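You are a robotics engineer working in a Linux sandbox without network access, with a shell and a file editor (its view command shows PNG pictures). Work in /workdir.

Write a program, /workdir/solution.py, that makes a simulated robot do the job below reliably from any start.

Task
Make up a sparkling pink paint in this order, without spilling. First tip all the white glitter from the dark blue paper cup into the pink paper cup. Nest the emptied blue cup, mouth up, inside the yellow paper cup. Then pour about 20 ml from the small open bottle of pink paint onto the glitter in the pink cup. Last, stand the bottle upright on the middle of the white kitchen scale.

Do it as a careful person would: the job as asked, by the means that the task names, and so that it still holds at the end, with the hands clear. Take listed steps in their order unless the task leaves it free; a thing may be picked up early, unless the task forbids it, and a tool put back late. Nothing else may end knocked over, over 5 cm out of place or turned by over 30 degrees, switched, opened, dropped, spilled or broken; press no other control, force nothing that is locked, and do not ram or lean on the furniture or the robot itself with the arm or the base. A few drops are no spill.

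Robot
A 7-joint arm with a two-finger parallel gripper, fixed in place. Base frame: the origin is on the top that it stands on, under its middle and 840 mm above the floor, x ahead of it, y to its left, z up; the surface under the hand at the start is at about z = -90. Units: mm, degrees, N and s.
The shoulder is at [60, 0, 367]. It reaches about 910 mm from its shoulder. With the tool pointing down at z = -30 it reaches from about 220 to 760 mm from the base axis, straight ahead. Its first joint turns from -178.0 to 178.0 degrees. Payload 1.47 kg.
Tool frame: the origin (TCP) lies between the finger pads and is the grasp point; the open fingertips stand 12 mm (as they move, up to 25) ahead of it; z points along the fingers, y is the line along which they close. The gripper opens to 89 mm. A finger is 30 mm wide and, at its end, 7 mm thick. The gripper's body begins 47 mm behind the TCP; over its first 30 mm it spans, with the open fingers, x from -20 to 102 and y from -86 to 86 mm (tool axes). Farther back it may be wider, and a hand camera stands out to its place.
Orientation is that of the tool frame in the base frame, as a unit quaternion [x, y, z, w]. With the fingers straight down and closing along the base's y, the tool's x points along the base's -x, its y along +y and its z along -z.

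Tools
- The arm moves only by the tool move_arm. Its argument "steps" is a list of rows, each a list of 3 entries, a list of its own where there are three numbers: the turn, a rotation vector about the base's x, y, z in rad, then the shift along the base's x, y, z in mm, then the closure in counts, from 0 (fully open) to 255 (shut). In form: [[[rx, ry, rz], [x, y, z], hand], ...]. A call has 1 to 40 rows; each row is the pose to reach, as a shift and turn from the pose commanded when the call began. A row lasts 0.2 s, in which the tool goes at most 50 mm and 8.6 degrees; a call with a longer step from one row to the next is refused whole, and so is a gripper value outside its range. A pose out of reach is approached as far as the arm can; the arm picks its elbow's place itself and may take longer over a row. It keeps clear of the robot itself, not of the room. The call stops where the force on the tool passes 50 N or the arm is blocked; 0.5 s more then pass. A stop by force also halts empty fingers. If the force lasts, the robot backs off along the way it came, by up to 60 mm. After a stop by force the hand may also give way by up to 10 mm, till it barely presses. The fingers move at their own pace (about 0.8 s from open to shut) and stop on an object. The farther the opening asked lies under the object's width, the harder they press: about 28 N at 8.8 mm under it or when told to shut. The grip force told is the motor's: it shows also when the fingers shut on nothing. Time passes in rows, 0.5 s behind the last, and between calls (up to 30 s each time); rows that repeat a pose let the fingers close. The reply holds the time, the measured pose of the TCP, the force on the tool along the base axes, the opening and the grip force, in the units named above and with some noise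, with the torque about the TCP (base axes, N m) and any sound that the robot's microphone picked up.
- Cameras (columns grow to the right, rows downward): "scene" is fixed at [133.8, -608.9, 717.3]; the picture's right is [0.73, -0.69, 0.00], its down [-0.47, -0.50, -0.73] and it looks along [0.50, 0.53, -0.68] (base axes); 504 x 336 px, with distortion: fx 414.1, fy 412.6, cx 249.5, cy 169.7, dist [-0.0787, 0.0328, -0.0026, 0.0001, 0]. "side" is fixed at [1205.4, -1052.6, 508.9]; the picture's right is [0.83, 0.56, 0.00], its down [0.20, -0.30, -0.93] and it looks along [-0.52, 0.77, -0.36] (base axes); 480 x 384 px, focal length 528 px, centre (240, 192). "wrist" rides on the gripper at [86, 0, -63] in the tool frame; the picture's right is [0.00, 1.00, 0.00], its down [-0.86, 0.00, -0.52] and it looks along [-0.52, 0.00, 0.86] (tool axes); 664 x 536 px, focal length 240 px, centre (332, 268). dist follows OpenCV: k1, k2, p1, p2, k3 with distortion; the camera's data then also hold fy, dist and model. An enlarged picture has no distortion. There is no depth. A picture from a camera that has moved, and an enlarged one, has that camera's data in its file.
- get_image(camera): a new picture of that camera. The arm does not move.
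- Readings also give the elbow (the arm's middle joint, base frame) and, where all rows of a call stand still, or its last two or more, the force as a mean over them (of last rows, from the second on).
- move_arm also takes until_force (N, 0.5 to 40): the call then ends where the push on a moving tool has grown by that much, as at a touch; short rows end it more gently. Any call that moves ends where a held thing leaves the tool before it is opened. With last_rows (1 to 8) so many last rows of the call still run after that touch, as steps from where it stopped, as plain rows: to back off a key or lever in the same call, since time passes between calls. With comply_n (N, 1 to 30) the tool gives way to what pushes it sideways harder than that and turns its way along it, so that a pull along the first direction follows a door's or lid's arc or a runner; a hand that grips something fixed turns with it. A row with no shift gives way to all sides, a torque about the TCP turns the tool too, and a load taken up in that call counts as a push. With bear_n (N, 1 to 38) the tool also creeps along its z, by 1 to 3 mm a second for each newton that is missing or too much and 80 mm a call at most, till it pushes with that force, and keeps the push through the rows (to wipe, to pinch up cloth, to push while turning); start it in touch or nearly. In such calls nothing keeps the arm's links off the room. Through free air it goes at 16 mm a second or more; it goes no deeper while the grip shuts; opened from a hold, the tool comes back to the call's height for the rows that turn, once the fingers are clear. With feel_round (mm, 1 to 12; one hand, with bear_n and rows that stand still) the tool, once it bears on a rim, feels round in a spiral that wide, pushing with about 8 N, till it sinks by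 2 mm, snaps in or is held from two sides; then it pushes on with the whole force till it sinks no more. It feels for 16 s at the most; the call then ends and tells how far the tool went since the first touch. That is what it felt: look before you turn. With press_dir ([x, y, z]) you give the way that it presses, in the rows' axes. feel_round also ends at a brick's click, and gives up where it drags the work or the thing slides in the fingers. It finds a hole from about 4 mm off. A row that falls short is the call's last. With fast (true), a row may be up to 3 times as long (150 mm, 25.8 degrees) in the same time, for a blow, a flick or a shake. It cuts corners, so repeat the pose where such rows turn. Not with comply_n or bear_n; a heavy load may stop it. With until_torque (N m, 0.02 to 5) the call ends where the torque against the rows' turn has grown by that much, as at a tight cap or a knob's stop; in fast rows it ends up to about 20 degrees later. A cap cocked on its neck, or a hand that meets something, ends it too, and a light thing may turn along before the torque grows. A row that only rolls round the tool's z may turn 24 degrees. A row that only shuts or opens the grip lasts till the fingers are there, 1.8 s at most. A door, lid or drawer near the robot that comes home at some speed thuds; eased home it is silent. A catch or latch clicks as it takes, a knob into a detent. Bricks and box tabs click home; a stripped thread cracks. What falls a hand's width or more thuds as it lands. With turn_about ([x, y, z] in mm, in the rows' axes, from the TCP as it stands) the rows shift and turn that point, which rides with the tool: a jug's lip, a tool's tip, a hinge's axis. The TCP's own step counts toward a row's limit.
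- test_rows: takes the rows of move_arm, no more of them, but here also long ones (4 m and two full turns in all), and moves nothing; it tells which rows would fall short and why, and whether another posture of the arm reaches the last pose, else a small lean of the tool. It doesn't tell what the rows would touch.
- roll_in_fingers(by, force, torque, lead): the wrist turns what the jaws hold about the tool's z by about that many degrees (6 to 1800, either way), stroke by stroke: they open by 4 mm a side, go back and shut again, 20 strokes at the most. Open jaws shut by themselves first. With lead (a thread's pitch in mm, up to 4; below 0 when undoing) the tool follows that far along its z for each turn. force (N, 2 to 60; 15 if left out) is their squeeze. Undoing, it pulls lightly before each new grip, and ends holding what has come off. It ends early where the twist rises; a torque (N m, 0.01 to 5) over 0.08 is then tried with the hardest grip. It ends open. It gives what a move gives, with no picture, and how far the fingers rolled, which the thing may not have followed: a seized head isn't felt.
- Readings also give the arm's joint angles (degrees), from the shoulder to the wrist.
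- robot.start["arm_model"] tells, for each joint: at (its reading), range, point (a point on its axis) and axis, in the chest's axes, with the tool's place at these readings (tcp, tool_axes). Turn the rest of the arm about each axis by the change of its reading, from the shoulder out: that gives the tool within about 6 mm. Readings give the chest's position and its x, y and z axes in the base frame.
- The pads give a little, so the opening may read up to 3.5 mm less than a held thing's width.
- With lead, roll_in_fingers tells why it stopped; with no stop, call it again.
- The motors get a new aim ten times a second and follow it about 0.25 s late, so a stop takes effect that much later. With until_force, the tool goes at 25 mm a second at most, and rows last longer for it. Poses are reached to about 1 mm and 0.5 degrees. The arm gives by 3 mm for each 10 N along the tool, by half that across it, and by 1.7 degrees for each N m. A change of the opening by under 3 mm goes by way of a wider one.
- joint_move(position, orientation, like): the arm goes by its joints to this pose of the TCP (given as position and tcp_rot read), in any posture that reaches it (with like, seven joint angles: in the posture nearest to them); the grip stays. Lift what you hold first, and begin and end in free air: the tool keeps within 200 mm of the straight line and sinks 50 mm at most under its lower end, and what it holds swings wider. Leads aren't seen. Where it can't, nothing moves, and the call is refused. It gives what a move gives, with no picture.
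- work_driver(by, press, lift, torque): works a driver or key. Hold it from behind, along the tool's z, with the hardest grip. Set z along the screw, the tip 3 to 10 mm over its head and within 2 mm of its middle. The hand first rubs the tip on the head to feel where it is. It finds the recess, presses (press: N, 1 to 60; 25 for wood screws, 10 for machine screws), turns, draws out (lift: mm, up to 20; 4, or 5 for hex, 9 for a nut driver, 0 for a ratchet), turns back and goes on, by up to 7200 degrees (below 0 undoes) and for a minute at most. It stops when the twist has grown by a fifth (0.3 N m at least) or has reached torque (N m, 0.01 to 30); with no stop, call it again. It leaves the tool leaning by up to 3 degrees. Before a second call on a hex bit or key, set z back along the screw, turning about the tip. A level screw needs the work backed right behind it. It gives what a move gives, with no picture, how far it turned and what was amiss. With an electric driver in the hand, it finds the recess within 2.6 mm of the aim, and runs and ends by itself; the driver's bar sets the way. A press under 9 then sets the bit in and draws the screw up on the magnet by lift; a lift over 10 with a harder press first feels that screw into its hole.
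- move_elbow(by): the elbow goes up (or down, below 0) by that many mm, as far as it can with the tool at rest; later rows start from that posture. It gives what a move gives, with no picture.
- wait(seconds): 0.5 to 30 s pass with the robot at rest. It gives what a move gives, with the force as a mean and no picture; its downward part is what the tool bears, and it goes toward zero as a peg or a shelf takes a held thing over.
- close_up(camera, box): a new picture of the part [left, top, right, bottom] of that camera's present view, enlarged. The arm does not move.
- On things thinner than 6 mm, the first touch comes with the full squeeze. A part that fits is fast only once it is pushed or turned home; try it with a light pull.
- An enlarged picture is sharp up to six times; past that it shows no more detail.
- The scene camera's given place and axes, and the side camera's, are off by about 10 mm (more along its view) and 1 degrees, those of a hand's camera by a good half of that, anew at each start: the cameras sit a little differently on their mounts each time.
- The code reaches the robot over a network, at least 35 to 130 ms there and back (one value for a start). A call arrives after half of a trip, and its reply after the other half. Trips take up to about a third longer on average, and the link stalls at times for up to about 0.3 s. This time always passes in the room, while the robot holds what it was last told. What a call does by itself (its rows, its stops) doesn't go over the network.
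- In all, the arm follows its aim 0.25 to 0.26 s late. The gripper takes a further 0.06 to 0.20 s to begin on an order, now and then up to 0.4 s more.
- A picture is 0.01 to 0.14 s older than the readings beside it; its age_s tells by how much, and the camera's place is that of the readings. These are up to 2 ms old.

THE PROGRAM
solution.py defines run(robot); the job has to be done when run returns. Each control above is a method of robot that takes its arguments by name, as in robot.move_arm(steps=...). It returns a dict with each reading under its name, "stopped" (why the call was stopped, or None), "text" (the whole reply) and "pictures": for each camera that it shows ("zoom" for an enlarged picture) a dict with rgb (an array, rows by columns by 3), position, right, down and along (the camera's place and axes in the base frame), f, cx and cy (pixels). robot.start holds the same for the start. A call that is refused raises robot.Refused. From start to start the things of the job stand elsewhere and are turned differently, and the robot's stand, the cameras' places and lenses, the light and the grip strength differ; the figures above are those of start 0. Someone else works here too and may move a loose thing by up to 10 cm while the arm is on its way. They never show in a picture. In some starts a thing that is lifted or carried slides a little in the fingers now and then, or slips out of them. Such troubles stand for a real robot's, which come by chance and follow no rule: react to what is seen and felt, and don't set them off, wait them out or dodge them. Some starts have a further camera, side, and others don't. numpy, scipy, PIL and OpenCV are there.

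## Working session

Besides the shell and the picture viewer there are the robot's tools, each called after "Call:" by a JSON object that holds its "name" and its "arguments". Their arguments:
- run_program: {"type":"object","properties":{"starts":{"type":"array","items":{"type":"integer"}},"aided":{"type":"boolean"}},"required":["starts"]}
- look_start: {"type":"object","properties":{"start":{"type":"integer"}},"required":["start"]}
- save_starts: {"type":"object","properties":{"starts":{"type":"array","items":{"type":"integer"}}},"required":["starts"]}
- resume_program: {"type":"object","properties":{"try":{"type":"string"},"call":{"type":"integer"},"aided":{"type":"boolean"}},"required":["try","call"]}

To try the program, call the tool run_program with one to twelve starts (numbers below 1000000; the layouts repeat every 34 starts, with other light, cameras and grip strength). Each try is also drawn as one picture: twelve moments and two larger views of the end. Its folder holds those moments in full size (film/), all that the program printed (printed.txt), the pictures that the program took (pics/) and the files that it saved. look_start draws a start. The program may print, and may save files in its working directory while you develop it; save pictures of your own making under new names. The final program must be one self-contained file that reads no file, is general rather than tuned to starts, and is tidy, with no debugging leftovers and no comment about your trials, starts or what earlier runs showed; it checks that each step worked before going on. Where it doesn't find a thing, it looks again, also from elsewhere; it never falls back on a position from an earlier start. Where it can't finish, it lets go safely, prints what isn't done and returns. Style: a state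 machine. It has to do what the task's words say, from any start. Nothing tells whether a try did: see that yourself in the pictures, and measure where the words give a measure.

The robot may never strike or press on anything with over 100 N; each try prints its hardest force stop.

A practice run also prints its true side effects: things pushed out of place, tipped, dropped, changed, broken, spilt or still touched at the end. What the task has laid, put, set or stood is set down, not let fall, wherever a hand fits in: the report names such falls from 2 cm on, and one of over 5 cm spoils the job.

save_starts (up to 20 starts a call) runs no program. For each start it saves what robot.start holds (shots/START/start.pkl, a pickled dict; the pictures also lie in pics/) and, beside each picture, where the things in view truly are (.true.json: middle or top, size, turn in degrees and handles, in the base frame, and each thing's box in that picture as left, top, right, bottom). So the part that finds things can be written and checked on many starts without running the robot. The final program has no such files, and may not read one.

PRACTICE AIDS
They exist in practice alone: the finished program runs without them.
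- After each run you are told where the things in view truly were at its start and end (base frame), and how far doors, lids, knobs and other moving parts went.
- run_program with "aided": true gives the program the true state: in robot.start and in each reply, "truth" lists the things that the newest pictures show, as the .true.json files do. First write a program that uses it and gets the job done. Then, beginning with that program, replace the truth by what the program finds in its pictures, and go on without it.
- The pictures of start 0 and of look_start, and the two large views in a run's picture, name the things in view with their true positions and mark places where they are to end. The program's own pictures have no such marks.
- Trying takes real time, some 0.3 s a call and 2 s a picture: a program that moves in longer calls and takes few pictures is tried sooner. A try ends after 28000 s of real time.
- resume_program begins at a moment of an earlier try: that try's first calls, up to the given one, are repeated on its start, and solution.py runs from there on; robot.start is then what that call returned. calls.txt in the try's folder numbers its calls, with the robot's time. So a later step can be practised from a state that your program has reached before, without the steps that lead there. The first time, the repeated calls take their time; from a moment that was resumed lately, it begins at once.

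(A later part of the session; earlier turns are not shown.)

```bash
cd /workdir; cat src/15_room.py src/20_arm.py
```

```text
# ----------------------------------------------------------------------------- what is known of the room

@dataclass
class Thing:
    """A thing on the table, as an upright cylinder."""
    foot: np.ndarray
    radius: float
    height: float

    @property
    def top(self):
        return self.foot + self.height * UP


class Room:
    """The table and the standing things, as the hand camera last saw them."""

    def __init__(self, robot):
        self.robot, self.mount = robot, np.zeros(6)
        self.table_z, self.table, self.things = TABLE_Z, None, {}

    def view(self):
        return View(self.robot.get_image(camera="wrist")["pictures"]["wrist"], self.mount)

    def enlarged(self, view, centre, half):
        """An enlarged view of what lies within `half` of a point."""
        size = np.array(view.rgb.shape[1::-1])
        span = np.minimum(size * half / view.pixel_size(centre) / size[1], size / 2)
        middle = np.clip(view.project(centre), span, size - span)
        box = [int(round(edge)) for edge in (*(middle - span), *(middle + span))]
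        return View(self.robot.close_up(camera="wrist", box=box)["pictures"]["zoom"], self.mount)

    def find(self, view, name, centre, half, foot_z):
        """A thing in a square round `centre`, or None. The scale's foot is under its pan's middle."""
        if name in CUPS:
            rim = find_cups(view, centre, half, foot_z + RIM_HEIGHT).get(name)
            return rim and Thing(at_height(rim.centre, foot_z), CUP_RADIUS, CUP_HEIGHT)
        if name == "bottle":
            place = find_bottle(view, centre, half, foot_z)
            return None if place is None else Thing(at_height(place, foot_z), BOTTLE_RADIUS, BOTTLE_HEIGHT)
        scale = find_scale(view, centre, half, foot_z + SCALE_HEIGHT)
        return None if scale is None else Thing(at_height(scale, foot_z) + PAN_OFFSET * level(scale[2] + 90.0),
                                                SCALE_SIZE[1] / 2 + PAN_OFFSET, SCALE_HEIGHT)

    def discover(self, view):
        """Searches the whole view for the things that are not known yet, and for the table."""
        for name in THINGS:
            thing = self.things.get(name) or self.find(view, name, view.place, SEARCH_RANGE, self.table_z)
            if thing:
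                self.things[name] = thing

    def update(self, view, names=THINGS):
        """Looks for known things near their last places; returns the names of those seen."""
        found = {name: self.find(view, name, thing.foot, MOVE_RANGE, thing.foot[2])
                 for name, thing in self.things.items() if name in names}
        found = {name: thing for name, thing in found.items() if thing}
        self.things.update(found)
        return set(found)

    def measure_table(self, views):
        feet = np.array([thing.foot for thing in self.things.values()])
        tables = [astuple(table) for table in (find_table(view, feet, self.table_z) for view in views) if table]
        self.table = Table(*np.median(tables, 0)) if tables else None

    def calibrate(self, views):
        """Corrects the camera's mount and the table's height from the cups' rims in several views."""
        centre = np.mean([thing.foot for thing in self.things.values()], 0)
        rims = [item for view in views
                for item in find_cups(view, centre, SEARCH_RANGE, self.table_z + RIM_HEIGHT).items()]
        self.mount, self.table_z = calibrate(rims, self.table_z)
        for thing in self.things.values():
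            thing.foot[2] = self.table_z
        for view in views:
            view.set_mount(self.mount)



# ----------------------------------------------------------------------------- the arm

class Trouble(Exception):
    """A step cannot go on as planned."""


class Arm:
    """The robot's arm and hand. `aim` is the pose last commanded, `pose` the one last measured."""

    def __init__(self, robot):
        self.robot, self.closure = robot, OPEN
        self.note(robot.start)
        self.aim = self.pose

    def note(self, reading):
        self.pose = pose(reading["position"], Rotation.from_quat(reading["tcp_rot"]).as_matrix())
        self.joints = np.radians(reading["joint angles"])
        self.width = reading["grip_width"]

    def run(self, poses, closures=None, **options):
        """Goes through the poses, a row each. Tells whether it ended at a touch that was asked for."""
        closures = [self.closure] * len(poses) if closures is None else closures
        for first in range(0, len(poses), MAX_ROWS):
            part = list(zip(poses, closures))[first:first + MAX_ROWS]
            rows = [[rotation_vector(to[:3, :3] @ self.aim[:3, :3].T).tolist(),
                     (to[:3, 3] - self.aim[:3, 3]).tolist(), int(closure)] for to, closure in part]
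            reply = self.robot.move_arm(steps=rows, **options)
            self.note(reply)
            self.aim, self.closure = part[-1]
            if reply["stopped"]:
                self.aim = self.pose
                if "as was asked" in reply["stopped"]:
                    return True
                raise Trouble(reply["stopped"])
        return False

    def move(self, route, step=45.0, turn=8.0, **options):
        return self.run(along_route(self.aim, route, step, turn), **options)

    def set_fingers(self, *closures):
        self.run([self.aim] * len(closures), closures)

    def wait(self, seconds):
        self.note(self.robot.wait(seconds=seconds))

    def straighten(self, to):
        """Goes to a pose by the joints, ending with the elbow up and the wrist untwisted."""
        like = [bearing(to[:3, 3]), 0.0, 0.0, 100.0, 0.0, 50.0, 0.0]
        reply = self.robot.joint_move(position=to[:3, 3].tolist(), like=like,
                                      orientation=Rotation.from_matrix(to[:3, :3]).as_quat().tolist())
        self.note(reply)
        self.aim = self.pose if reply["stopped"] else to
        if reply["stopped"]:
            raise Trouble(reply["stopped"])


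class Kinematics:
    """The arm's model, worked for many postures at once."""

    def __init__(self, start):
        model = start["arm_model"]
        chest = pose(start["chest position"], np.transpose(start["chest axes"]))
        self.rest, self.limits = np.radians(model["at"]), np.radians(model["range"])
        self.tool = chest @ pose(model["tcp"], np.transpose(model["tool_axes"]))
        self.lines = np.zeros((7, 4, 2))       # a point on each joint's axis, and its direction
        self.lines[:, :3, 0], self.lines[:, 3, 0] = placed(chest, model["point"]), 1.0
        self.lines[:, :3, 1] = unit(model["axis"]) @ chest[:3, :3].T
        self.twists = np.zeros((7, 4, 4))
        for twist, (point, axis) in zip(self.twists, np.swapaxes(self.lines[:, :3], 1, 2)):
            twist[:3, :3], twist[:3, 3] = np.cross(np.eye(3), axis), np.cross(point, axis)

    def forward(self, joints):
        """The tool's poses, and the points and axes of the joints."""
        angles = (joints - self.rest).T[..., None, None]
        twists = self.twists[:, None]
        turns = np.eye(4) + np.sin(angles) * twists + (1 - np.cos(angles)) * (twists @ twists)
        frames = np.stack(list(itertools.accumulate(turns, np.matmul)), 1)
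        lines = frames[:, :, :3] @ self.lines
        return frames[:, -1] @ self.tool, lines[..., 0], lines[..., 1]

    def follow(self, joints, path):
        """For each pose of a path: the joints that reach it by the least turning, their lines, the miss."""
        lever, steps = 300.0, []
        for target in path:
            for final in (False, False, False, True):
                tool, points, axes = self.forward(joints)
                miss = np.concatenate([target[:, :3, 3] - tool[:, :3, 3], lever * rotation_vector(
                    target[:, :3, :3] @ np.swapaxes(tool[:, :3, :3], 1, 2))], 1)
                if final:
                    steps.append((joints, points, axes, np.linalg.norm(miss, axis=1)))
                    break
                effect = np.concatenate([np.cross(axes, tool[:, None, :3, 3] - points), lever * axes], 2)
                push = np.linalg.solve(np.swapaxes(effect, 1, 2) @ effect + 25.0 * np.eye(6), miss[..., None])
                joints = joints + np.clip((effect @ push)[..., 0], -0.3, 0.3)
        return map(np.array, zip(*steps))


# ----------------------------------------------------------------------------- choosing motions

def hand_spheres(width):
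    """Spheres (x, y, z, radius) in the tool frame that cover the hand at an opening."""
    tip, pad = np.interp(width, [30.0, 51.0, 89.0], [25.0, 22.5, 12.0]), width / 2
    side = [(11, pad + 3.5, tip - 4, 5.5), (-11, pad + 3.5, tip - 4, 5.5), (11, pad + 3.5, tip - 28, 5.5),
            (-11, pad + 3.5, tip - 28, 5.5), (0, pad + 8, tip - 24, 11), (0, pad + 13, tip - 45, 16),
            (0, 43 + 0.27 * width, -65, 20), (0, 20, -100, 42)]
    middle = [(92, 0, -73, 26), (60, 0, -110, 25), (0, 0, -150, 48), (0, 0, -200, 46), (0, 0, -250, 46)]
    return np.array(side + [(x, -y, z, r) for x, y, z, r in side] + middle)


def distance_outside(*gaps):
    """The distance from the corner between faces, given the gaps to each face."""
    gaps = np.stack(np.broadcast_arrays(*gaps))
    return np.linalg.norm(np.maximum(gaps, 0), axis=0) + np.minimum(gaps.max(0), 0)


class Planner:
    """Rates routes by how well the arm can follow them and how clear it stays of the room."""

    def __init__(self, arm, room):
        self.arm, self.room, self.kinematics = arm, room, Kinematics(arm.robot.start)

    def clearance(self, points, spared):
        """The distance from points to the nearest obstacle."""
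        room, heights = self.room, points[..., 2]
        distance = heights - room.table_z
        if room.table:
            ahead, left = points @ level(room.table.heading), points @ level(room.table.heading + 90.0)
            distance = np.minimum(distance, room.table.left + WALL_GAP - left)
            distance = np.minimum(distance, distance_outside(ahead - room.table.near + STAND_GAP, heights - STAND_TOP))
        obstacles = [thing for name, thing in room.things.items() if name not in spared]
        for thing in obstacles + [Thing(at_height(SHOULDER, 0.0), *size) for size in ROBOT_BASE]:
            radial = np.linalg.norm(points[..., :2] - thing.foot[:2], axis=-1)
            distance = np.minimum(distance, distance_outside(radial - thing.radius, heights - thing.top[2]))
        return distance

    def simulate(self, routes, width, load, spared):
        """For each route: the spheres' least clearances and radii, and the joints and misses on the way."""
        routes = np.swapaxes(np.array(routes), 0, 1)
        path = np.array(along_route(np.broadcast_to(self.arm.aim, routes[0].shape), routes, 50.0, 13.0))
        joints, links, axes, miss = self.kinematics.follow(np.tile(self.arm.joints, (path.shape[1], 1)), path)
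        spheres = np.array([*hand_spheres(width), *[(*point, 0.0) for point in load]])
        elbow, wrist, forearm, across = links[:, :, 3], links[:, :, 5], axes[:, :, 4], axes[:, :, 5]
        arm = [wrist + 25 * across, wrist - 55 * across, wrist - 55 * across - 90 * forearm, wrist - 200 * forearm, elbow]
        points = np.concatenate([placed(path, spheres[:, :3]), np.stack(arm, 2)], 2)
        radii = np.r_[spheres[:, 3], 46.0, 46.0, 50.0, 55.0, 100.0]
        return (self.clearance(points, spared) - radii).min(0), radii, np.degrees(joints), miss

    def costs(self, options, width, load=(), spared=()):
        """The cost of each option (dislike, route, ...); infinite where it is out of reach or hits."""
        clearance, radii, joints, miss = self.simulate([option[1] for option in options], width, load, spared)
        tightness = np.maximum(1 - clearance / np.where(radii > 12.0, 30.0, 14.0), 0).max(1)
        low, high = np.degrees(self.kinematics.limits.T)
        slack = np.minimum(joints - low, high - joints).min((0, 2))
        speed = np.abs(np.diff(joints, axis=0, prepend=joints[:1])).max((0, 2))
        cost = 10.0 * tightness ** 2 + 5.0 * np.maximum(1 - slack / 15.0, 0) ** 2 + np.maximum(speed / 20.0 - 1, 0)
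        possible = (clearance.min(1) > 2.0) & (slack > 2.0) & (miss.max(0) < 2.0)
        return np.where(possible, cost + [option[0] for option in options], np.inf)
```

```bash
cd /workdir; cat src/30_routes.py src/40_job.py; cat lib/spy.py tools/dev_solution.py tools/build.sh
```

```text
# ----------------------------------------------------------------------------- routes

@dataclass(frozen=True)
class Vessel:
    """How a vessel is shaped, gripped and poured from."""
    name: str
    outline: tuple         # (height, radius) from the foot to the mouth
    mouth: tuple           # half axes of the held mouth: along the fingers, across them
    grasp_height: float
    opening: tuple         # the closure with which the hand comes at it, and the width then
    closures: tuple        # the fingers' steps as they close on it
    dry_tilt: float        # nothing runs out up to this tilt
    last_tilt: float
    lip_offset: float      # how far past the receiving cup's middle the lip is held
    lip_heights: tuple     # tilts, and the lip's heights over the receiving cup's rim

    @property
    def height(self):
        return self.outline[-1][0]


CUP = Vessel("blue", ((0.0, 22.5), (35.0, 27.0), (CUP_HEIGHT, CUP_RADIUS)), (35.0, 27.0), 64.0,
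             (OPEN, 89.0), (119,), 75.0, 130.0, -8.0, ((0, 45, 70, 90, 110, 130), (100, 72, 42, 26, 20, 28)))
BOTTLE = Vessel("bottle", ((0.0, 17.0), (35.0, 17.0), (65.0, 17.0), (BOTTLE_HEIGHT, NECK_RADIUS)), (10.0, 10.0), 48.0,
                (80, 61.0), (200,), 55.0, 100.0, 3.0, ((0, 45, 70, 90, 105), (125, 82, 50, 34, 28)))


@dataclass
class Hold:
    """A vessel in the hand: `grip` is the tool's pose in the vessel's frame."""
    vessel: Vessel
    grip: np.ndarray

    @classmethod
    def planned(cls, vessel, pitch, short=0.0):
        return cls(vessel, pose([-short, 0.0, vessel.grasp_height], tool_axes(0.0, pitch)))

    @property
    def width(self):
        return 2 * np.interp(self.vessel.grasp_height - 25.0, *zip(*self.vessel.outline))

    @property
    def load(self):
        """Points on the vessel, in the tool frame."""
        rings = [radius * level(np.arange(0.0, 360.0, 45.0)) + height * UP for height, radius in self.vessel.outline]
        return placed(np.linalg.inv(self.grip), np.concatenate(rings))

    def upright(self, foot, heading):
        """The tool's pose that stands the vessel on a point."""
        return standing(foot, heading) @ self.grip

    def tipped(self, target, heading, side, swing, lift, tilts):
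        """The tool's poses that tilt the vessel toward its `side`, the lip staying over the target.

        The fingers end at `heading` and begin `swing` off it; for that the vessel also turns about
        the vertical, but only while it is tilted too little to pour.
        """
        vessel, spout, tilts = self.vessel, level(side), np.asarray(tilts, float)
        hinge = np.radians(np.cross(UP, spout))
        last_yaw = heading - azimuth_of(rotation(vessel.last_tilt * hinge) @ self.grip[:3, 2])
        yaw = np.interp(tilts, [0.0, vessel.dry_tilt], [heading + swing, last_yaw])
        axes = yawed(yaw) @ rotation(tilts[:, None] * hinge)
        stretch = np.r_[vessel.mouth, 0.0]
        lip = stretch * unit(stretch * spout) + vessel.height * UP
        height = np.interp(tilts, *vessel.lip_heights) + lift
        lips = target + vessel.lip_offset * level(side + yaw) + height[:, None] * UP
        return pose(lips - axes @ lip, axes) @ self.grip


def headings(place):
    """(dislike, heading) for the headings from which the hand may work at a place."""
    return [((turn / 75.0) ** 2, bearing(place) + turn) for turn in np.arange(-75.0, 76.0, 15.0)]


def overhead(tool, z):
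    """The pose straight above `tool` at the height z, or `tool` if that is higher."""
    return shifted(tool, max(z - tool[2, 3], 0.0) * UP)


def look_options(target, distance, turn, pitch, hold):
    """Poses from which the camera sees a point clear of the hand and of what it holds."""
    options = []
    for (_, heading), (side, aside) in itertools.product(headings(target), SIGHT_LINES):
        for tilt in (0.0,) if hold else (-15.0, 0.0, 15.0):
            axes = hold.upright(target, heading)[:3, :3] if hold else tool_axes(heading, pitch + tilt)
            tool = pose(target - axes @ (CAMERA + distance * unit(side)), axes)
            dislike = ((heading - bearing(target) - turn) / 40.0) ** 2 + (tilt / 15.0) ** 2 + aside
            options.append((dislike, [overhead(tool, target[2] + (100.0 if hold else 55.0))]))
    return options


def grasp_options(vessel, foot, pitch):
    """Ways to come at a standing vessel; at the end of its reach the hand stays a little short."""
    options = []
    for (dislike, heading), short in itertools.product(headings(foot), (0.0, 5.0, 10.0, 14.0, 18.0)):
        hold = Hold.planned(vessel, pitch, short)
        tool = hold.upright(foot, heading)
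        route = [tool @ pose([0.0, 0.0, -APPROACH]), tool, shifted(tool, LIFT * UP)]
        options.append((dislike + (short / 6.0) ** 2, route, hold, heading))
    return options


def pour_options(hold, target):
    options = []
    for (dislike, heading), side, swing, lift in itertools.product(
            headings(target), (-50.0, -35.0, -20.0, 20.0, 35.0, 50.0), (0.0, 40.0), (0.0, 14.0)):
        way = (heading, side, swing * np.sign(side), lift)
        route = hold.tipped(target, *way, np.linspace(0.0, hold.vessel.last_tilt, 14))
        options.append((dislike + (lift / 10.0) ** 2, list(route), way))
    return options


def put_options(hold, foot):
    return [(dislike, [hold.upright(foot + rise * UP, heading) for rise in (LIFT * 0.7, 0.0)])
            for dislike, heading in headings(foot)]



# ----------------------------------------------------------------------------- the job

class State(Enum):
    SURVEY = auto()
    TAKE_CUP = auto()
    TIP_GLITTER = auto()
    NEST_CUP = auto()
    TAKE_BOTTLE = auto()
    POUR_PAINT = auto()
    STAND_BOTTLE = auto()
    DONE = auto()


class Job:
    def __init__(self, robot):
        self.robot, self.arm, self.room = robot, Arm(robot), Room(robot)
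        self.planner = Planner(self.arm, self.room)
        self.hold = None

    def run(self):
        steps = {State.SURVEY: self.survey, State.TAKE_CUP: self.take_cup, State.TIP_GLITTER: self.tip_glitter,
                 State.NEST_CUP: self.nest_cup, State.TAKE_BOTTLE: self.take_bottle,
                 State.POUR_PAINT: self.pour_paint, State.STAND_BOTTLE: self.stand_bottle}
        state = State.SURVEY
        while state is not State.DONE:
            state = steps[state]()

    # ---- moving and looking

    def choose(self, options, purpose, spared=()):
        load = self.hold.load if self.hold and not spared else ()
        costs = self.planner.costs(options, self.arm.width, load, spared)
        if not np.isfinite(costs.min()):
            raise Trouble(f"there is no clear way to {purpose}")
        return options[costs.argmin()][1:]

    def look(self, name, distance=LOOK_DISTANCE, turn=0.0, pitch=55.0):
        thing = self.room.things[name]
        options = look_options(thing.top, distance + 1.5 * (thing.radius - CUP_RADIUS), turn, pitch, self.hold)
        route, = self.choose(options, f"a view of the {name}")
        self.arm.move(route)
        return self.room.view()

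    def locate(self, name):
        """Finds a thing from close by. If it is not seen, looks again from farther off and from the sides."""
        viewpoints = iter(((300.0, 0.0), (250.0, 40.0), (250.0, -40.0), (380.0, 20.0), (380.0, -20.0)))
        viewpoint = None
        for _ in range(9):
            before = self.room.things[name].foot
            seen = name in self.room.update(self.look(name, *viewpoint or ()))
            if seen and not viewpoint and np.linalg.norm(self.room.things[name].foot - before) < 40.0:
                return self.room.things[name]
            viewpoint = None if seen else next(viewpoints, None)
        raise Trouble(f"the {name} is not to be found")

    def stays(self, name, slack):
        """Whether a thing is seen now, and no farther than `slack` from its last place."""
        before = self.room.things[name].foot
        seen = self.room.update(self.room.view(), [name])
        return bool(seen) and np.linalg.norm(self.room.things[name].foot - before) < slack

    def rise(self):
        self.arm.move([overhead(self.arm.aim, self.room.table_z + 180.0)], step=25.0)

    def reset_posture(self):
        """Untwists the arm, high over the middle of the things."""
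        heading = bearing(np.mean([thing.foot for thing in self.room.things.values()], 0))
        tool = pose(at_height(SHOULDER + 560.0 * level(heading), 170.0), tool_axes(heading, 45.0))
        self.arm.move([pose(tool[:3, 3], self.arm.aim[:3, :3])])
        self.arm.straighten(tool)

    # ---- taking and putting

    def best_pitch(self, vessel, goal, support):
        """The fingers' pitch that suits the grasp, the pour and the putting down alike."""
        things, costs = self.room.things, {}
        for pitch in PITCHES:
            hold = Hold.planned(vessel, pitch)
            stations = ((grasp_options(vessel, things[vessel.name].foot, pitch), vessel.opening[1], (), [vessel.name]),
                        (pour_options(hold, things["pink"].top), hold.width, hold.load, [vessel.name]),
                        (put_options(hold, goal), hold.width, (), [vessel.name, support]))
            costs[pitch] = ((pitch - 42.0) / 15.0) ** 2 + sum(
                min(self.planner.costs(options, *rest).min(), limit)
                for (options, *rest), limit in zip(stations, (np.inf, 60.0, 60.0)))
        return min(costs, key=costs.get)

    def take(self, vessel, goal, support):
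        name, arm = vessel.name, self.arm
        self.reset_posture()
        arm.set_fingers(vessel.opening[0])
        for _ in range(4):
            thing = self.locate(name)
            options = grasp_options(vessel, thing.foot, self.best_pitch(vessel, goal, support))
            (near, *_), hold, heading = self.choose(options, f"the {name}", [name])
            arm.move([near], step=30.0)
            if not self.stays(name, 10.0):
                continue
            arm.move([hold.upright(self.room.things[name].foot, heading)], step=15.0)
            if self.stays(name, 6.0):
                break
            arm.move([near], step=20.0)
        else:
            raise Trouble(f"the {name} does not stay between the fingers")
        foot = self.room.things[name].foot
        aside = (foot - arm.pose[:3, 3]) @ arm.pose[:3, 1]
        arm.move([shifted(arm.aim, aside * arm.pose[:3, 1])])
        arm.set_fingers(*vessel.closures)
        arm.wait(2.0)
        self.hold = Hold(vessel, np.linalg.inv(standing(foot, heading)) @ arm.pose)
        del self.room.things[name]
        arm.move([shifted(arm.aim, 15.0 * UP)], step=5.0)
        arm.move([shifted(arm.aim, (LIFT - 15.0) * UP)], step=20.0)
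        self.room.view()

    def put(self, foot, support, force):
        (above, down), = self.choose(put_options(self.hold, foot), f"the {support}", [support])
        self.arm.move([above], step=35.0)
        self.room.view()
        return down

    def let_go(self):
        self.arm.set_fingers(self.hold.vessel.opening[0])
        self.hold = None
        self.arm.move([self.arm.aim @ pose([0.0, 0.0, -APPROACH])], step=20.0)
        self.rise()

    # ---- the states

    def survey(self):
        arm, room = self.arm, self.room
        views = [View(self.robot.start["pictures"]["wrist"])]
        room.discover(views[0])
        scene = self.robot.start["pictures"]["scene"]
        hints = [arm.pose[:3, 3], View(scene).cast(np.array([scene["cx"], scene["cy"]]), TABLE_Z)]
        for count, (swing, turn, pitch, reach, z) in enumerate(OVERVIEWS):
            feet = [thing.foot for thing in room.things.values()]
            heading = bearing(np.mean(feet if len(feet) > 1 else feet + hints, 0)) + swing
            tool = pose(at_height(SHOULDER + reach * level(heading), z), tool_axes(heading + turn, pitch))
            if count == 0:
                arm.move([pose(tool[:3, 3], yawed(heading - bearing(arm.aim[:3, 3])) @ arm.aim[:3, :3])])
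            arm.straighten(tool)
            views.append(room.view())
            room.discover(views[-1])
            if count >= 2 and len(room.things) == len(THINGS):
                break
        else:
            raise Trouble("not found: " + ", ".join(name for name in THINGS if name not in room.things))
        room.measure_table(views)
        for name, turn, pitch in (("yellow", -20.0, 45.0), ("pink", 25.0, 80.0), ("pink", -25.0, 45.0)):
            views.append(self.look(name, 170.0, turn, pitch))
        room.calibrate(views)
        for view in views:
            room.update(view)
        room.measure_table(views[:-3])
        return State.TAKE_CUP

    def take_cup(self):
        self.take(CUP, self.room.things["yellow"].foot + NEST_RELEASE * UP, "yellow")
        return State.TIP_GLITTER

    def tip_glitter(self):
        target = self.locate("pink").top
        route, way = self.choose(pour_options(self.hold, target), "pour")
        self.arm.move(route[:1], step=35.0)
        self.arm.move(list(self.hold.tipped(target, *way, np.arange(0.0, 61.0, 5.0))))
        self.stays("pink", 5.0)
        self.arm.move(list(self.hold.tipped(target, *way, [*np.arange(65.0, 95.0, 5.0), *np.arange(95.0, 130.1, 2.5)])))
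        self.arm.wait(2.0)
        self.room.view()
        self.arm.move(list(self.hold.tipped(target, *way, np.arange(125.0, -1.0, -5.0))))
        self.room.view()
        return State.NEST_CUP

    def nest_cup(self):
        yellow = self.locate("yellow")
        down = self.put(yellow.foot + NEST_RELEASE * UP, "yellow", 2.5)
        self.arm.move([shifted(down, 45.0 * UP)], step=20.0)
        self.arm.move([down], step=5.0, until_force=2.5)
        self.let_go()
        self.room.things["blue"] = Thing(yellow.foot + NESTED_RISE * UP, CUP_RADIUS, CUP_HEIGHT)
        del self.room.things["yellow"]
        self.locate("blue")
        return State.TAKE_BOTTLE

    def take_bottle(self):
        view = self.look("pink", 150.0)
        self.room.enlarged(view, self.room.things["pink"].top - 20 * UP, 50.0)
        self.take(BOTTLE, self.room.things["scale"].top, "scale")
        return State.POUR_PAINT

    def pour_paint(self):
        target = self.locate("pink").top
        route, way = self.choose(pour_options(self.hold, target), "pour")
        self.arm.move(route[:1], step=35.0)
        self.arm.move(list(self.hold.tipped(target, *way, np.arange(0.0, 56.0, 5.0))))
        self.stays("pink", 5.0)
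        self.arm.run(list(self.hold.tipped(target, *way, [62, 69, 76, 83, 90, 97, 97, 97, 90, 83, 76, 69, 62, 55])))
        self.arm.wait(3.0)
        self.room.enlarged(self.room.view(), target - 20 * UP, 50.0)
        self.arm.move(list(self.hold.tipped(target, *way, np.arange(50.0, -1.0, -5.0))))
        view = self.look("pink", 170.0)
        self.room.enlarged(view, target - 20 * UP, 50.0)
        return State.STAND_BOTTLE

    def stand_bottle(self):
        scale = self.locate("scale")
        down = self.put(scale.top, "scale", 3.0)
        self.arm.move([shifted(down, 15.0 * UP)], step=20.0)
        self.arm.move([shifted(down, -10.0 * UP)], step=2.0, until_force=3.0)
        self.let_go()
        self.room.things["bottle"] = Thing(scale.top, BOTTLE_RADIUS, BOTTLE_HEIGHT)
        self.room.enlarged(self.look("scale"), scale.top, 130.0)
        self.room.enlarged(self.look("pink", 150.0), self.room.things["pink"].top - 20 * UP, 50.0)
        self.locate("bottle")
        return State.DONE


def run(robot):
    Job(robot).run()
"""Dev wrapper: logs calls, truth and pictures of a run of lib/sol.py."""
import sys, pickle, traceback, time, inspect, numpy as np
from PIL import Image
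import sol as S
np.set_printoptions(precision=1,suppress=True,linewidth=220)
def ctx():
    f=sys._getframe(); out=[]
    while f:
        if f.f_code.co_filename.endswith('sol.py') and f.f_code.co_name not in('run','move','view','<dictcomp>','<genexpr>'): out.append(f.f_code.co_name)
        f=f.f_back
    return '/'.join(out[::-1])
class Spy:
    def __init__(s,robot):
        s.r=robot; s.start=robot.start; s.Refused=robot.Refused; s.f=open('log.txt','w'); s.n=0; s.pics=[]; s.last=robot.start; s.truth=robot.start.get('truth'); s.job=None; s.seen={}
    def log(s,*a): print(*a,file=s.f,flush=True)
    def __getattr__(s,name):
        fn=getattr(s.r,name)
        def call(**kw):
            s.n+=1; r=fn(**kw); c=ctx()
            if r.get('truth'): s.truth=r['truth']
            if 'position' in r:
                s.last=r
                extra={k:v for k,v in r.items() if k not in('stopped','t','position','tcp_rot','wrist_force','moment','grip_width','grasp_force','joint angles','elbow','chest position','chest axes','truth','text','pictures','mean force') and not k.startswith('joints allow')}
                s.log(f"{s.n:3d} {c:28s} {name[:4]}{len(kw.get('steps',[])) or ''} t={r['t']} p={r['position']} F={r['wrist_force']} w={r['grip_width']} g={r['grasp_force']} q={np.round(r['joint angles']).astype(int).tolist()}",r['stopped'] or '',extra or '')
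                s.changes()
            for cam,p in (r.get('pictures') or {}).items():
                j=s.job; s.pics.append(dict(n=s.n,ctx=c,cam=cam,pic=p,last={k:v for k,v in s.last.items() if k not in('pictures','text')},truth=s.truth,mount=j.room.mount.copy(),tz=j.room.table_z,grip=j.hold and (j.hold.vessel.name,j.hold.grip.copy()),things={k:(t.foot.copy()) for k,t in j.room.things.items()}))
                Image.fromarray(p['rgb']).save(f"p{s.n:03d}.jpg",quality=90); s.log(f"{s.n:3d} {c:28s} PIC {cam}")
            return r
        return call
    def changes(s):
        T=s.truth or []; out=[]
        for kind in('paper cup','paint bottle','kitchen scale'):
            now=[(*t['centre'],t.get('tilt',0)) for t in T if t['name']==kind]
            if now!=s.seen.get(kind): out+=[f"{kind.split()[1]}{[int(x) for x in v]}" for v in now if v not in s.seen.get(kind,[])]
            s.seen[kind]=now
        if out: s.log('        truth:',*out)
def wrap(spy,cls,name,show):
    fn=getattr(cls,name)
    def w(self,*a,**k):
        r=fn(self,*a,**k)
        try: m=show(self,a,r)
        except Exception as e: m=f'show failed {e!r}'
        if m is not None: spy.log(f'      [{name}]',m)
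        return r
    setattr(cls,name,w)
def run(robot,Job=None,keep=True):
    spy=Spy(robot); t0=time.time()
    import builtins
    def pr(*a): spy.log('PRINT',*a); builtins.print(*a)
    S.print=pr
    wrap(spy,S.Room,'update',lambda self,a,r:' '.join(f'{n}{self.things[n].foot}' for n in sorted(r)))
    wrap(spy,S.Room,'discover',lambda self,a,r:' '.join(f'{n}{t.foot[:2]}' for n,t in self.things.items()))
    wrap(spy,S.Room,'measure_table',lambda self,a,r:self.table and np.array(S.astuple(self.table)))
    wrap(spy,S.Room,'calibrate',lambda self,a,r:f'{self.mount[:3]} {np.degrees(self.mount[3:])} tz {self.table_z:.1f}')
    wrap(spy,S.Planner,'costs',lambda self,a,r:None if 'best_pitch' in ctx() else f'best {r.min():.1f} of {np.isfinite(r).sum()}/{len(r)} '+' '.join(str(np.round(x,0)) if not isinstance(x,S.Hold) else f'short {-x.grip[0,3]:.0f}' for x in a[0][r.argmin()][2:]))
    wrap(spy,S.Job,'best_pitch',lambda self,a,r:r)
    for cls,name in getattr(S,'WATCH',[])+[(S.Job,n) for n in('check_hold','paint_in_cup','pour_for','recover') if hasattr(S.Job,n)]:
        wrap(spy,cls,name,lambda self,a,r:f'{a} -> {r}')
    spy.job=job=(Job or S.Job)(spy); spy.changes()
    try: job.run()
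    except Exception as e:
        spy.log(traceback.format_exc()); print('EXC',repr(e)[:200])
    spy.log('END real %.0f s'%(time.time()-t0))
    if keep: pickle.dump(spy.pics,open('pics.pkl','wb'))
import sys; sys.path.insert(0,'/workdir/lib')
import spy
def run(robot): spy.run(robot)
cd /workdir; cat src/[0-9]*.py > lib/sol.py
```

```bash
cd /workdir; cat runs/020_start7/log.txt | cut -c1-260; cat tools/t_slide.py tools/t_level2.py tools/sheet.py
```

```text
        truth: cup[662, -464, -54, 0] cup[691, -260, -54, 0] cup[673, 31, -54, 0] bottle[328, -463, -46, 0]
      [discover] pink[ 685.5 -261.5] yellow[670.1  27.4] scale[ 404.4 -212.3]
  1 survey                       move7 t=3.0 p=[521.9, -130.8, 298.1] F=[0.1, -0.4, 0.3] w=88.8 g=0.1 q=[87, -32, -91, 115, -35, 68, -136]  
        truth: scale[408, -231, -81, 0]
  2 survey/straighten            join t=6.5 p=[521.8, -130.4, 299.9] F=[-0.6, 0.0, 0.2] w=88.8 g=0.0 q=[-14, -8, -2, 138, -1, 30, 0]  
  3 survey                       PIC wrist
      [discover] pink[ 685.5 -261.5] yellow[670.1  27.4] scale[ 404.4 -212.3] blue[ 665.3 -462.7] bottle[ 328.3 -462.1]
  4 survey/straighten            join t=9.8 p=[413.3, -310.3, 200.6] F=[-0.7, 0.1, 0.1] w=88.8 g=0.0 q=[-119, 17, 65, 151, -35, -9, -3]  
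  5 survey                       PIC wrist
      [discover] pink[ 685.5 -261.5] yellow[670.1  27.4] scale[ 404.4 -212.3] blue[ 665.3 -462.7] bottle[ 328.3 -462.1]
  6 survey/straighten            join t=13.5 p=[488.6, -192.8, 200.4] F=[-0.2, -0.4, 0.9] w=88.8 g=0.1 q=[24, 6, -47, 142, -21, 18, 52]  
  7 survey                       PIC wrist
      [discover] pink[ 685.5 -261.5] yellow[670.1  27.4] scale[ 404.4 -212.3] blue[ 665.3 -462.7] bottle[ 328.3 -462.1]
      [measure_table] [  -0.2  310.   216.  -504. ]
      [costs] best 0.8 of 52/99 
  8 survey/look                  move10 t=17.3 p=[571.1, -4.1, 35.7] F=[-0.1, 0.7, -0.3] w=88.8 g=0.0 q=[1, 54, -15, 133, -32, -56, 10]  
  9 survey/look                  PIC wrist
      [costs] best 0.2 of 64/99 
 10 survey/look                  move7 t=19.6 p=[627.9, -252.0, 74.1] F=[-0.4, -0.7, -0.5] w=88.8 g=0.1 q=[-58, 54, 38, 97, -47, 36, 11]  
 11 survey/look                  PIC wrist
      [costs] best 0.3 of 77/99 
 12 survey/look                  move9 t=22.2 p=[646.1, -167.5, 36.4] F=[0.6, -0.2, 0.5] w=88.8 g=0.1 q=[-6, 50, -1, 101, -86, 38, 138]  
 13 survey/look                  PIC wrist
      [calibrate] [4.8 1.1 0.7] [-0.2 -0.1 -0.4] tz -89.8
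      [update] blue[ 663.1 -463.1  -89.8] pink[ 691.9 -259.3  -89.8] scale[ 408.8 -210.6  -89.8] yellow[673.9  31.6 -89.8]
      [update] blue[ 663.4 -463.7  -89.8] bottle[ 327.3 -465.8  -89.8] pink[ 692.2 -259.6  -89.8] scale[ 409.8 -212.4  -89.8] yellow[674.   31.3 -89.8]
      [update] blue[ 663.  -462.7  -89.8] pink[ 692.1 -258.9  -89.8] scale[ 408.9 -212.4  -89.8] yellow[673.9  32.4 -89.8]
      [update] bottle[ 327.  -465.3  -89.8] pink[ 691.9 -259.8  -89.8] scale[ 409.  -212.9  -89.8] yellow[673.7  31.6 -89.8]
      [update] yellow[674.3  31.9 -89.8]
      [update] blue[ 663.2 -463.4  -89.8] pink[ 692.  -259.4  -89.8] scale[ 411.9 -212.9  -89.8]
      [update] blue[ 663.5 -463.1  -89.8] pink[ 692.1 -259.3  -89.8]
      [measure_table] [  -0.  306.  212. -506.]
 14 take_cup/take/reset_posture  move5 t=28.4 p=[549.9, -269.7, 169.6] F=[-0.7, 0.3, -0.2] w=88.8 g=0.0 q=[-15, 22, -8, 124, -91, 27, 128]  
 15 take_cup/take/reset_posture/straighten join t=31.8 p=[549.8, -271.6, 169.5] F=[0.3, -0.2, -0.5] w=88.8 g=0.1 q=[-29, 26, 0, 140, 0, -32, 0]  
 16 take_cup/take/set_fingers    move1 t=32.5 p=[550.0, -271.5, 169.8] F=[0.6, 0.1, 0.1] w=88.8 g=0.2 q=[-29, 26, 0, 140, 0, -32, 0]  
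      [costs] best 0.0 of 73/99 
 17 take_cup/take/locate/look    move4 t=34.7 p=[582.4, -398.8, 67.2] F=[0.4, -0.3, -0.2] w=88.8 g=0.0 q=[-37, 50, 0, 109, -2, -14, 2]  
 18 take_cup/take/locate/look    PIC wrist
      [update] blue[ 662.9 -463.6  -89.8] pink[ 692.  -259.3  -89.8]
      [best_pitch] 36.0
      [costs] best 0.0 of 35/55 short 0 -38.0
 19 take_cup/take                move3 t=38.9 p=[619.8, -426.7, 14.0] F=[0.8, 0.4, -0.3] w=88.8 g=0.1 q=[-36, 72, -1, 93, 0, -39, 2]  
 20 take_cup/take/stays          PIC wrist
      [update] blue[ 663.1 -463.7  -89.8]
 21 take_cup/take                move5 t=40.6 p=[662.2, -463.5, -25.2] F=[0.2, -0.3, -0.4] w=88.8 g=0.0 q=[-37, 87, -1, 67, -1, -28, 2]  
 22 take_cup/take/stays          PIC wrist
      [update] blue[ 662.9 -463.6  -89.8]
 23 take_cup/take                move1 t=42.3 p=[662.6, -464.4, -25.0] F=[-0.7, 0.3, 0.1] w=88.8 g=0.0 q=[-37, 87, -1, 67, -1, -28, 2]  
 24 take_cup/take/set_fingers    move1 t=43.7 p=[661.8, -464.7, -24.3] F=[-0.4, 0.7, 2.6] w=49.6 g=5.4 q=[-37, 86, -1, 67, -1, -28, 2]  
        truth: cup[662, -465, -54, 0]
 25 take_cup/take/wait           wait t=46.2 p=[661.9, -464.7, -24.4] F=[-0.6, 0.6, 3.0] w=49.6 g=5.4 q=[-37, 86, -1, 67, -1, -28, 2]  
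        truth: cup[663, -465, -54, 0]
 26 take_cup/take                move3 t=47.4 p=[662.3, -464.7, -11.4] F=[-0.2, -0.4, -0.9] w=49.6 g=5.3 q=[-37, 84, -1, 70, -1, -28, 2]  
        truth: cup[663, -465, -41, 0]
 27 take_cup/take                move6 t=49.4 p=[663.2, -464.5, 95.4] F=[0.4, 0.6, 0.3] w=49.6 g=5.4 q=[-37, 65, -1, 87, -2, -26, 2]  
        truth: cup[664, -465, 66, 0]
 28 take_cup/take                PIC wrist
      [costs] best 0.0 of 24/33 
 29 tip_glitter/locate/look      move7 t=51.5 p=[569.1, -212.7, 81.2] F=[0.2, 0.7, 0.4] w=49.6 g=5.3 q=[-24, 51, 1, 134, 0, -59, -1]  
        truth: cup[570, -213, 51, 0]
 30 tip_glitter/locate/look      PIC wrist
      [update] pink[ 692.3 -259.4  -89.8]
      [costs] best 0.2 of 38/264 [-52.  35.  40.   0.]
 31 tip_glitter                  move3 t=53.2 p=[650.6, -269.4, 75.4] F=[-0.8, 0.8, -0.1] w=49.6 g=5.1 q=[-35, 57, 3, 112, -24, -43, 3]  
        truth: cup[652, -270, 45, 0]
 32 tip_glitter                  move13 t=56.4 p=[684.3, -288.3, 62.3] F=[-0.6, 0.4, 1.0] w=49.6 g=5.4 q=[-50, 59, 26, 90, -76, 15, -35]  
        truth: cup[683, -314, 46, 60]
 33 tip_glitter/stays            PIC wrist
      [update] pink[ 692.  -259.2  -89.8]
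 34 tip_glitter                  move21 t=61.4 p=[684.7, -252.3, 38.7] F=[0.7, -0.6, 0.3] w=49.6 g=5.0 q=[-19, 66, 10, 97, -140, 75, 8]  
        truth: cup[690, -276, 57, 129]
 35 tip_glitter/wait             wait t=64.0 p=[685.0, -251.7, 38.5] F=[0.1, 0.2, -0.1] w=49.6 g=4.2 q=[-19, 66, 10, 97, -140, 75, 8]  
        truth: cup[690, -275, 57, 129]
 36 tip_glitter                  PIC wrist
 37 tip_glitter                  move26 t=70.0 p=[652.3, -270.2, 75.2] F=[-0.4, -0.6, -0.4] w=49.6 g=5.1 q=[-34, 58, 2, 111, -24, -43, 4]  
        truth: cup[654, -270, 45, 2]
 38 tip_glitter                  PIC wrist
      [costs] best 0.0 of 18/33 
 39 nest_cup/locate/look         move8 t=72.3 p=[547.5, 27.6, 83.5] F=[0.5, 0.7, 0.0] w=49.6 g=5.1 q=[-5, 50, 9, 146, 2, -69, -7]  
        truth: cup[549, 28, 54, 2]
 40 nest_cup/locate/look         PIC wrist
      [update] pink[ 692.3 -260.   -89.8] yellow[674.1  31.8 -89.8]
      [costs] best 0.0 of 6/11 
 41 nest_cup/put                 move4 t=74.1 p=[677.2, 29.2, 92.7] F=[0.2, -0.6, 0.2] w=49.6 g=4.6 q=[-4, 52, 8, 123, 3, -48, -8]  
        truth: cup[679, 29, 63, 2]
 42 nest_cup/put                 PIC wrist
 43 nest_cup                     move2 t=75.2 p=[674.6, 29.8, 55.1] F=[-0.4, 0.1, 0.4] w=49.6 g=4.9 q=[-4, 58, 8, 119, 2, -51, -8]  
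        truth: cup[676, 30, 25, 2]
 44 nest_cup                     move9 t=77.6 p=[672.7, 31.3, 9.2] F=[-0.7, 0.6, 0.5] w=49.6 g=4.7 q=[-3, 67, 7, 113, 2, -54, -8]  
        truth: cup[674, 32, -21, 2] cup[675, 31, -54, 0]
 45 nest_cup/let_go/set_fingers  move1 t=79.0 p=[672.6, 31.3, 9.1] F=[0.3, -0.1, -0.1] w=88.8 g=0.2 q=[-3, 67, 7, 113, 2, -54, -8]  
        truth: cup[674, 31, -30, 0] cup[674, 31, -54, 0]
 46 nest_cup/let_go              move4 t=80.4 p=[616.7, 27.5, 51.0] F=[-0.6, -0.2, -0.2] w=88.8 g=0.1 q=[-4, 57, 7, 130, 2, -60, -7]  
 47 nest_cup/let_go/rise         move2 t=81.4 p=[616.4, 27.9, 89.8] F=[-0.3, -0.3, -0.1] w=88.8 g=0.1 q=[-4, 49, 8, 134, 2, -57, -7]  
      [costs] best 0.0 of 53/99 
 48 nest_cup/locate/look         move3 t=82.7 p=[569.5, 25.0, 91.3] F=[0.5, -0.5, 0.4] w=88.8 g=0.0 q=[-3, 33, 7, 143, 7, -31, -8]  
 49 nest_cup/locate/look         PIC wrist
      [update] blue[674.   30.8 -66.3] pink[ 692.1 -259.6  -89.8]
      [costs] best 0.0 of 76/99 
 50 take_bottle/look             move7 t=85.0 p=[609.6, -226.0, 37.0] F=[-0.1, 0.6, 0.9] w=88.8 g=0.1 q=[-24, 49, 2, 121, 2, -25, -3]  
 51 take_bottle/look             PIC wrist
 52 take_bottle/enlarged         PIC zoom
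 53 take_bottle/take/reset_posture move4 t=86.9 p=[565.1, -245.8, 174.0] F=[0.2, -0.3, 0.3] w=88.8 g=0.0 q=[-36, 22, 8, 136, -5, -12, -2]  
 54 take_bottle/take/reset_posture/straighten join t=88.0 p=[563.9, -245.2, 169.6] F=[-0.4, -0.1, 0.6] w=88.8 g=0.0 q=[-26, 26, -1, 140, -1, -32, 1]  
 55 take_bottle/take/set_fingers move1 t=89.2 p=[563.9, -245.2, 169.5] F=[0.2, -0.1, 0.5] w=60.7 g=0.1 q=[-26, 26, -1, 140, -1, -32, 1]  
      [costs] best 0.6 of 62/99 
 56 take_bottle/take/locate/look move9 t=91.6 p=[329.2, -367.5, 59.6] F=[0.1, 0.2, 0.1] w=60.7 g=0.0 q=[-15, 41, -17, 142, 50, -26, 14]  
 57 take_bottle/take/locate/look PIC wrist
      [update] bottle[ 327.7 -464.   -89.8]
      [best_pitch] 42.0
      [costs] best 1.0 of 14/55 short 0 -135.0
 58 take_bottle/take             move6 t=96.7 p=[365.1, -426.8, 2.9] F=[0.4, -0.6, -0.6] w=60.7 g=0.1 q=[22, 97, -65, 102, 50, 46, 82]  
 59 take_bottle/take/stays       PIC wrist
      [update] bottle[ 327.4 -463.4  -89.8]
 60 take_bottle/take             move5 t=98.4 p=[327.3, -463.8, -42.5] F=[-0.5, 0.1, -0.8] w=60.7 g=0.1 q=[14, 101, -61, 99, 53, 39, 80]  
 61 take_bottle/take/stays       PIC wrist
      [update] bottle[ 328.1 -463.   -89.8]
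 62 take_bottle/take             move1 t=99.4 p=[326.9, -464.1, -42.5] F=[0.7, -0.5, -0.2] w=60.7 g=0.0 q=[14, 101, -61, 99, 53, 39, 80]  
 63 take_bottle/take/set_fingers move1 t=100.7 p=[326.9, -464.1, -42.5] F=[-0.1, -0.2, 0.1] w=33.3 g=28.1 q=[14, 101, -61, 99, 53, 39, 80]  
 64 take_bottle/take/wait        wait t=103.3 p=[326.9, -464.1, -42.5] F=[0.3, 0.3, 0.3] w=33.3 g=28.3 q=[14, 101, -61, 99, 53, 39, 80]  
 65 take_bottle/take             move3 t=104.5 p=[327.4, -463.5, -28.1] F=[-0.4, -0.6, -0.5] w=33.3 g=28.5 q=[15, 100, -62, 101, 52, 39, 79]  
        truth: bottle[328, -462, -31, 0]
 66 take_bottle/take             move6 t=106.3 p=[326.1, -463.4, 76.5] F=[-0.1, 0.2, -0.9] w=33.3 g=27.9 q=[20, 90, -69, 110, 50, 43, 71]  
        truth: bottle[327, -462, 73, 0]
 67 take_bottle/take             PIC wrist
      [costs] best 0.0 of 16/33 
 68 pour_paint/locate/look       move15 t=110.8 p=[578.3, -212.8, 80.1] F=[0.2, 0.0, -1.4] w=32.6 g=27.7 q=[-10, 48, -14, 133, -7, -48, 14]  
        truth: bottle[577, -212, 77, 0]
 69 pour_paint/locate/look       PIC wrist
      [update] pink[ 692.3 -259.5  -89.8]
      [costs] best 0.6 of 95/264 [ -7. -20. -40.   0.]
 70 pour_paint                   move4 t=113.4 p=[690.1, -254.1, 65.1] F=[0.6, -0.1, -1.4] w=32.6 g=28.0 q=[14, 66, -30, 101, 37, -18, 16]  
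        truth: bottle[689, -253, 62, 0]
 71 pour_paint                   move23 t=118.7 p=[726.7, -253.9, 34.9] F=[0.6, -0.8, -0.3] w=32.4 g=28.3 q=[14, 80, -54, 68, 63, 44, 112]  
        truth: bottle[730, -252, 34, 54]
 72 pour_paint/stays             PIC wrist
      [update] pink[ 691.1 -259.8  -89.8]
 73 pour_paint                   move14 t=122.2 p=[727.7, -254.0, 33.6] F=[-0.1, 0.2, -1.4] w=31.7 g=27.5 q=[12, 78, -49, 69, 58, 42, 114]  
        truth: bottle[731, -253, 33, 55]
 74 pour_paint/wait              wait t=125.8 p=[727.8, -254.2, 33.4] F=[-0.9, 0.3, 0.1] w=31.7 g=27.8 q=[11, 78, -49, 69, 58, 41, 114]  
 75 pour_paint                   PIC wrist
 76 pour_paint/enlarged          PIC zoom
 77 pour_paint                   move22 t=131.0 p=[690.0, -255.1, 65.6] F=[-0.6, -0.1, 0.5] w=31.7 g=28.0 q=[15, 66, -33, 102, 29, -17, 25]  
        truth: bottle[689, -254, 62, 0]
      [costs] best 0.0 of 18/33 
 78 pour_paint/look              move4 t=132.4 p=[595.4, -220.3, 80.2] F=[0.6, -1.0, -0.3] w=31.7 g=27.8 q=[-8, 49, -17, 130, -9, -46, 18]  
        truth: bottle[594, -220, 76, 0]
 79 pour_paint/look              PIC wrist
 80 pour_paint/enlarged          PIC zoom
      [costs] best 1.8 of 8/33 
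 81 stand_bottle/locate/look     move11 t=135.5 p=[216.6, -261.6, 108.4] F=[-0.5, 0.1, -0.2] w=31.7 g=27.9 q=[-62, 51, -38, 138, -99, -76, -8]  
        truth: bottle[215, -262, 104, 0]
 82 stand_bottle/locate/look     PIC wrist
      [update] pink[ 692.5 -258.8  -89.8] scale[ 407.8 -212.   -89.8]
      [costs] best 7.2 of 1/11 
 83 stand_bottle/put             move14 t=139.1 p=[407.6, -216.2, 58.9] F=[0.3, 0.3, -0.6] w=31.7 g=28.0 q=[-27, 59, 29, 125, 82, -72, -4]  
        truth: bottle[408, -212, 55, 4]
 84 stand_bottle/put             PIC wrist
 85 stand_bottle                 move4 t=140.7 p=[406.8, -215.3, -11.3] F=[-0.6, -0.5, -0.5] w=31.7 g=27.9 q=[-24, 71, 24, 117, 77, -72, 0]  
        truth: bottle[407, -209, -15, 7]
 86 stand_bottle                 move13 t=143.1 p=[407.3, -213.6, -23.3] F=[-0.5, 0.7, 0.0] w=31.7 g=28.2 q=[-23, 73, 23, 115, 76, -71, 1] stopped in row 9: the force on the tool changed by as much as was asked; the commanded pose now lies on the row's line, a
        truth: bottle[408, -208, -27, 7]
 87 stand_bottle/let_go/set_fingers move1 t=144.3 p=[407.3, -213.6, -23.3] F=[0.6, -0.5, 0.2] w=60.3 g=0.1 q=[-23, 73, 23, 115, 76, -71, 1]  
        truth: bottle[408, -202, -28, 0]
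 88 stand_bottle/let_go          move4 t=145.7 p=[407.2, -161.5, 22.4] F=[-0.1, -0.2, 0.5] w=60.3 g=0.0 q=[-20, 67, 29, 121, 84, -75, 2]  
 89 stand_bottle/let_go/rise     move3 t=147.0 p=[409.0, -162.2, 89.8] F=[0.1, 0.0, -0.9] w=60.3 g=0.0 q=[-24, 56, 35, 126, 90, -76, -4]  
      [costs] best 0.6 of 42/99 
 90 stand_bottle/look            move5 t=149.0 p=[333.2, -76.9, 146.7] F=[0.6, -0.6, -0.1] w=60.3 g=0.0 q=[-15, 16, 43, 165, 92, -46, -5]  
 91 stand_bottle/look            PIC wrist
 92 stand_bottle/enlarged        PIC zoom
      [costs] best 0.0 of 70/99 
 93 stand_bottle/look            move8 t=151.4 p=[612.3, -228.2, 35.3] F=[0.6, -0.2, -0.7] w=60.3 g=0.2 q=[-33, 51, 17, 118, 26, -26, -31]  
 94 stand_bottle/look            PIC wrist
 95 stand_bottle/enlarged        PIC zoom
      [costs] best 0.6 of 79/99 
 96 stand_bottle/locate/look     move7 t=153.9 p=[358.6, -131.8, 80.5] F=[-0.3, -0.2, 0.2] w=60.3 g=0.2 q=[-28, 38, 33, 160, 61, -59, 3]  
 97 stand_bottle/locate/look     PIC wrist
      [update] bottle[ 409.4 -202.2  -71.8] pink[ 692.5 -259.9  -89.8] scale[ 408.7 -212.5  -89.8]
END real 408 s
import sys,pickle; sys.path.insert(0,'/workdir/lib')
import numpy as np, sol as S
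from scipy.spatial.transform import Rotation as R
np.set_printoptions(precision=1,suppress=True,linewidth=200)
for run in sys.argv[1:]:
    P=pickle.load(open(f'runs/{run}/pics.pkl','rb')); out=[]
    for p in P:
        if not p['grip'] or p['cam']!='wrist' or not p['truth']: continue
        name,grip=p['grip']; L=p['last']; tool=S.pose(L['position'],R.from_quat(L['tcp_rot']).as_matrix()); ves=tool@np.linalg.inv(grip)
        mid=S.placed(ves,[[0,0,35.5 if name=='blue' else 44]])[0]
        T=[t for t in p['truth'] if t['name']==('paper cup' if name=='blue' else 'paint bottle')]
        if not T: continue
        t=min(T,key=lambda t:np.linalg.norm(t['centre']-mid))
        out.append(f"{p['n']}{name[:2]}{(t['centre']-mid)@ves[:3,:3]}t{t['tilt']-S.angle_between(ves[:3,2],S.UP):.0f}")
    print(run,*out)
import sys,pickle; sys.path.insert(0,'/workdir/lib')
import numpy as np, sol as S, cv2
from scipy.optimize import least_squares
np.set_printoptions(precision=2,suppress=True,linewidth=200)
def fit(v,c,tz,h,r,channel,span):
    away=S.azimuth_of(S.at_height(c,0)-v.place); out=S.level(away+np.arange(-span,span+1,3.0))
    for reach in (2.5,1.2,1.0):
        pts=S.at_height(c,tz+h)+r*out
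        off,st=S.trace_edge(v,channel,pts,out,reach,0.5)
        ok=st>0.4*np.percentile(st,80); px=v.project(pts+off[:,None]*out)[ok]
        f=least_squares(lambda x:np.linalg.norm(v.cast(px,tz+x[0])[:,:2]-c,axis=1)-x[1],[h,r],loss='cauchy',f_scale=0.1); h,r=f.x
    return f.x,ok.sum(),np.median(np.abs(f.fun))
for run in sys.argv[1:]:
    P=pickle.load(open(f'runs/{run}/pics.pkl','rb'))
    for p in P:
        if p['cam']!='zoom': continue
        v=S.View(p['pic'],p['mount']); tz=p['tz']
        rim=S.fit_rim(v,p['things']['pink'],tz+S.RIM_HEIGHT)
        if rim is None: continue
        if 'take_bottle' in p['ctx']: print(run,p['n'],'floor',fit(v,rim.centre,tz,4,22.5,v.whiteness,110),round(tz,2))
        else: print(run,p['n'],'paint',fit(v,rim.centre,tz,17,24,np.log(v.rgb[...,0]+10),100),fit(v,rim.centre,tz,17,24,v.pinkness,100))
import sys,glob
from PIL import Image, ImageDraw
out,cols,w=sys.argv[1],int(sys.argv[2]),int(sys.argv[3]); fs=sys.argv[4:]
ims=[Image.open(f).convert('RGB') for f in fs]
h=int(max(i.height*w/i.width for i in ims))
M=Image.new('RGB',(w*cols,h*((len(ims)+cols-1)//cols)))
for k,(f,im) in enumerate(zip(fs,ims)):
    im=im.resize((w,int(im.height*w/im.width)),Image.LANCZOS); ImageDraw.Draw(im).text((3,3),f.split('/')[-1][:-4],fill=(255,255,0)); M.paste(im,((k%cols)*w,(k//cols)*h))
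M.save(out)
```

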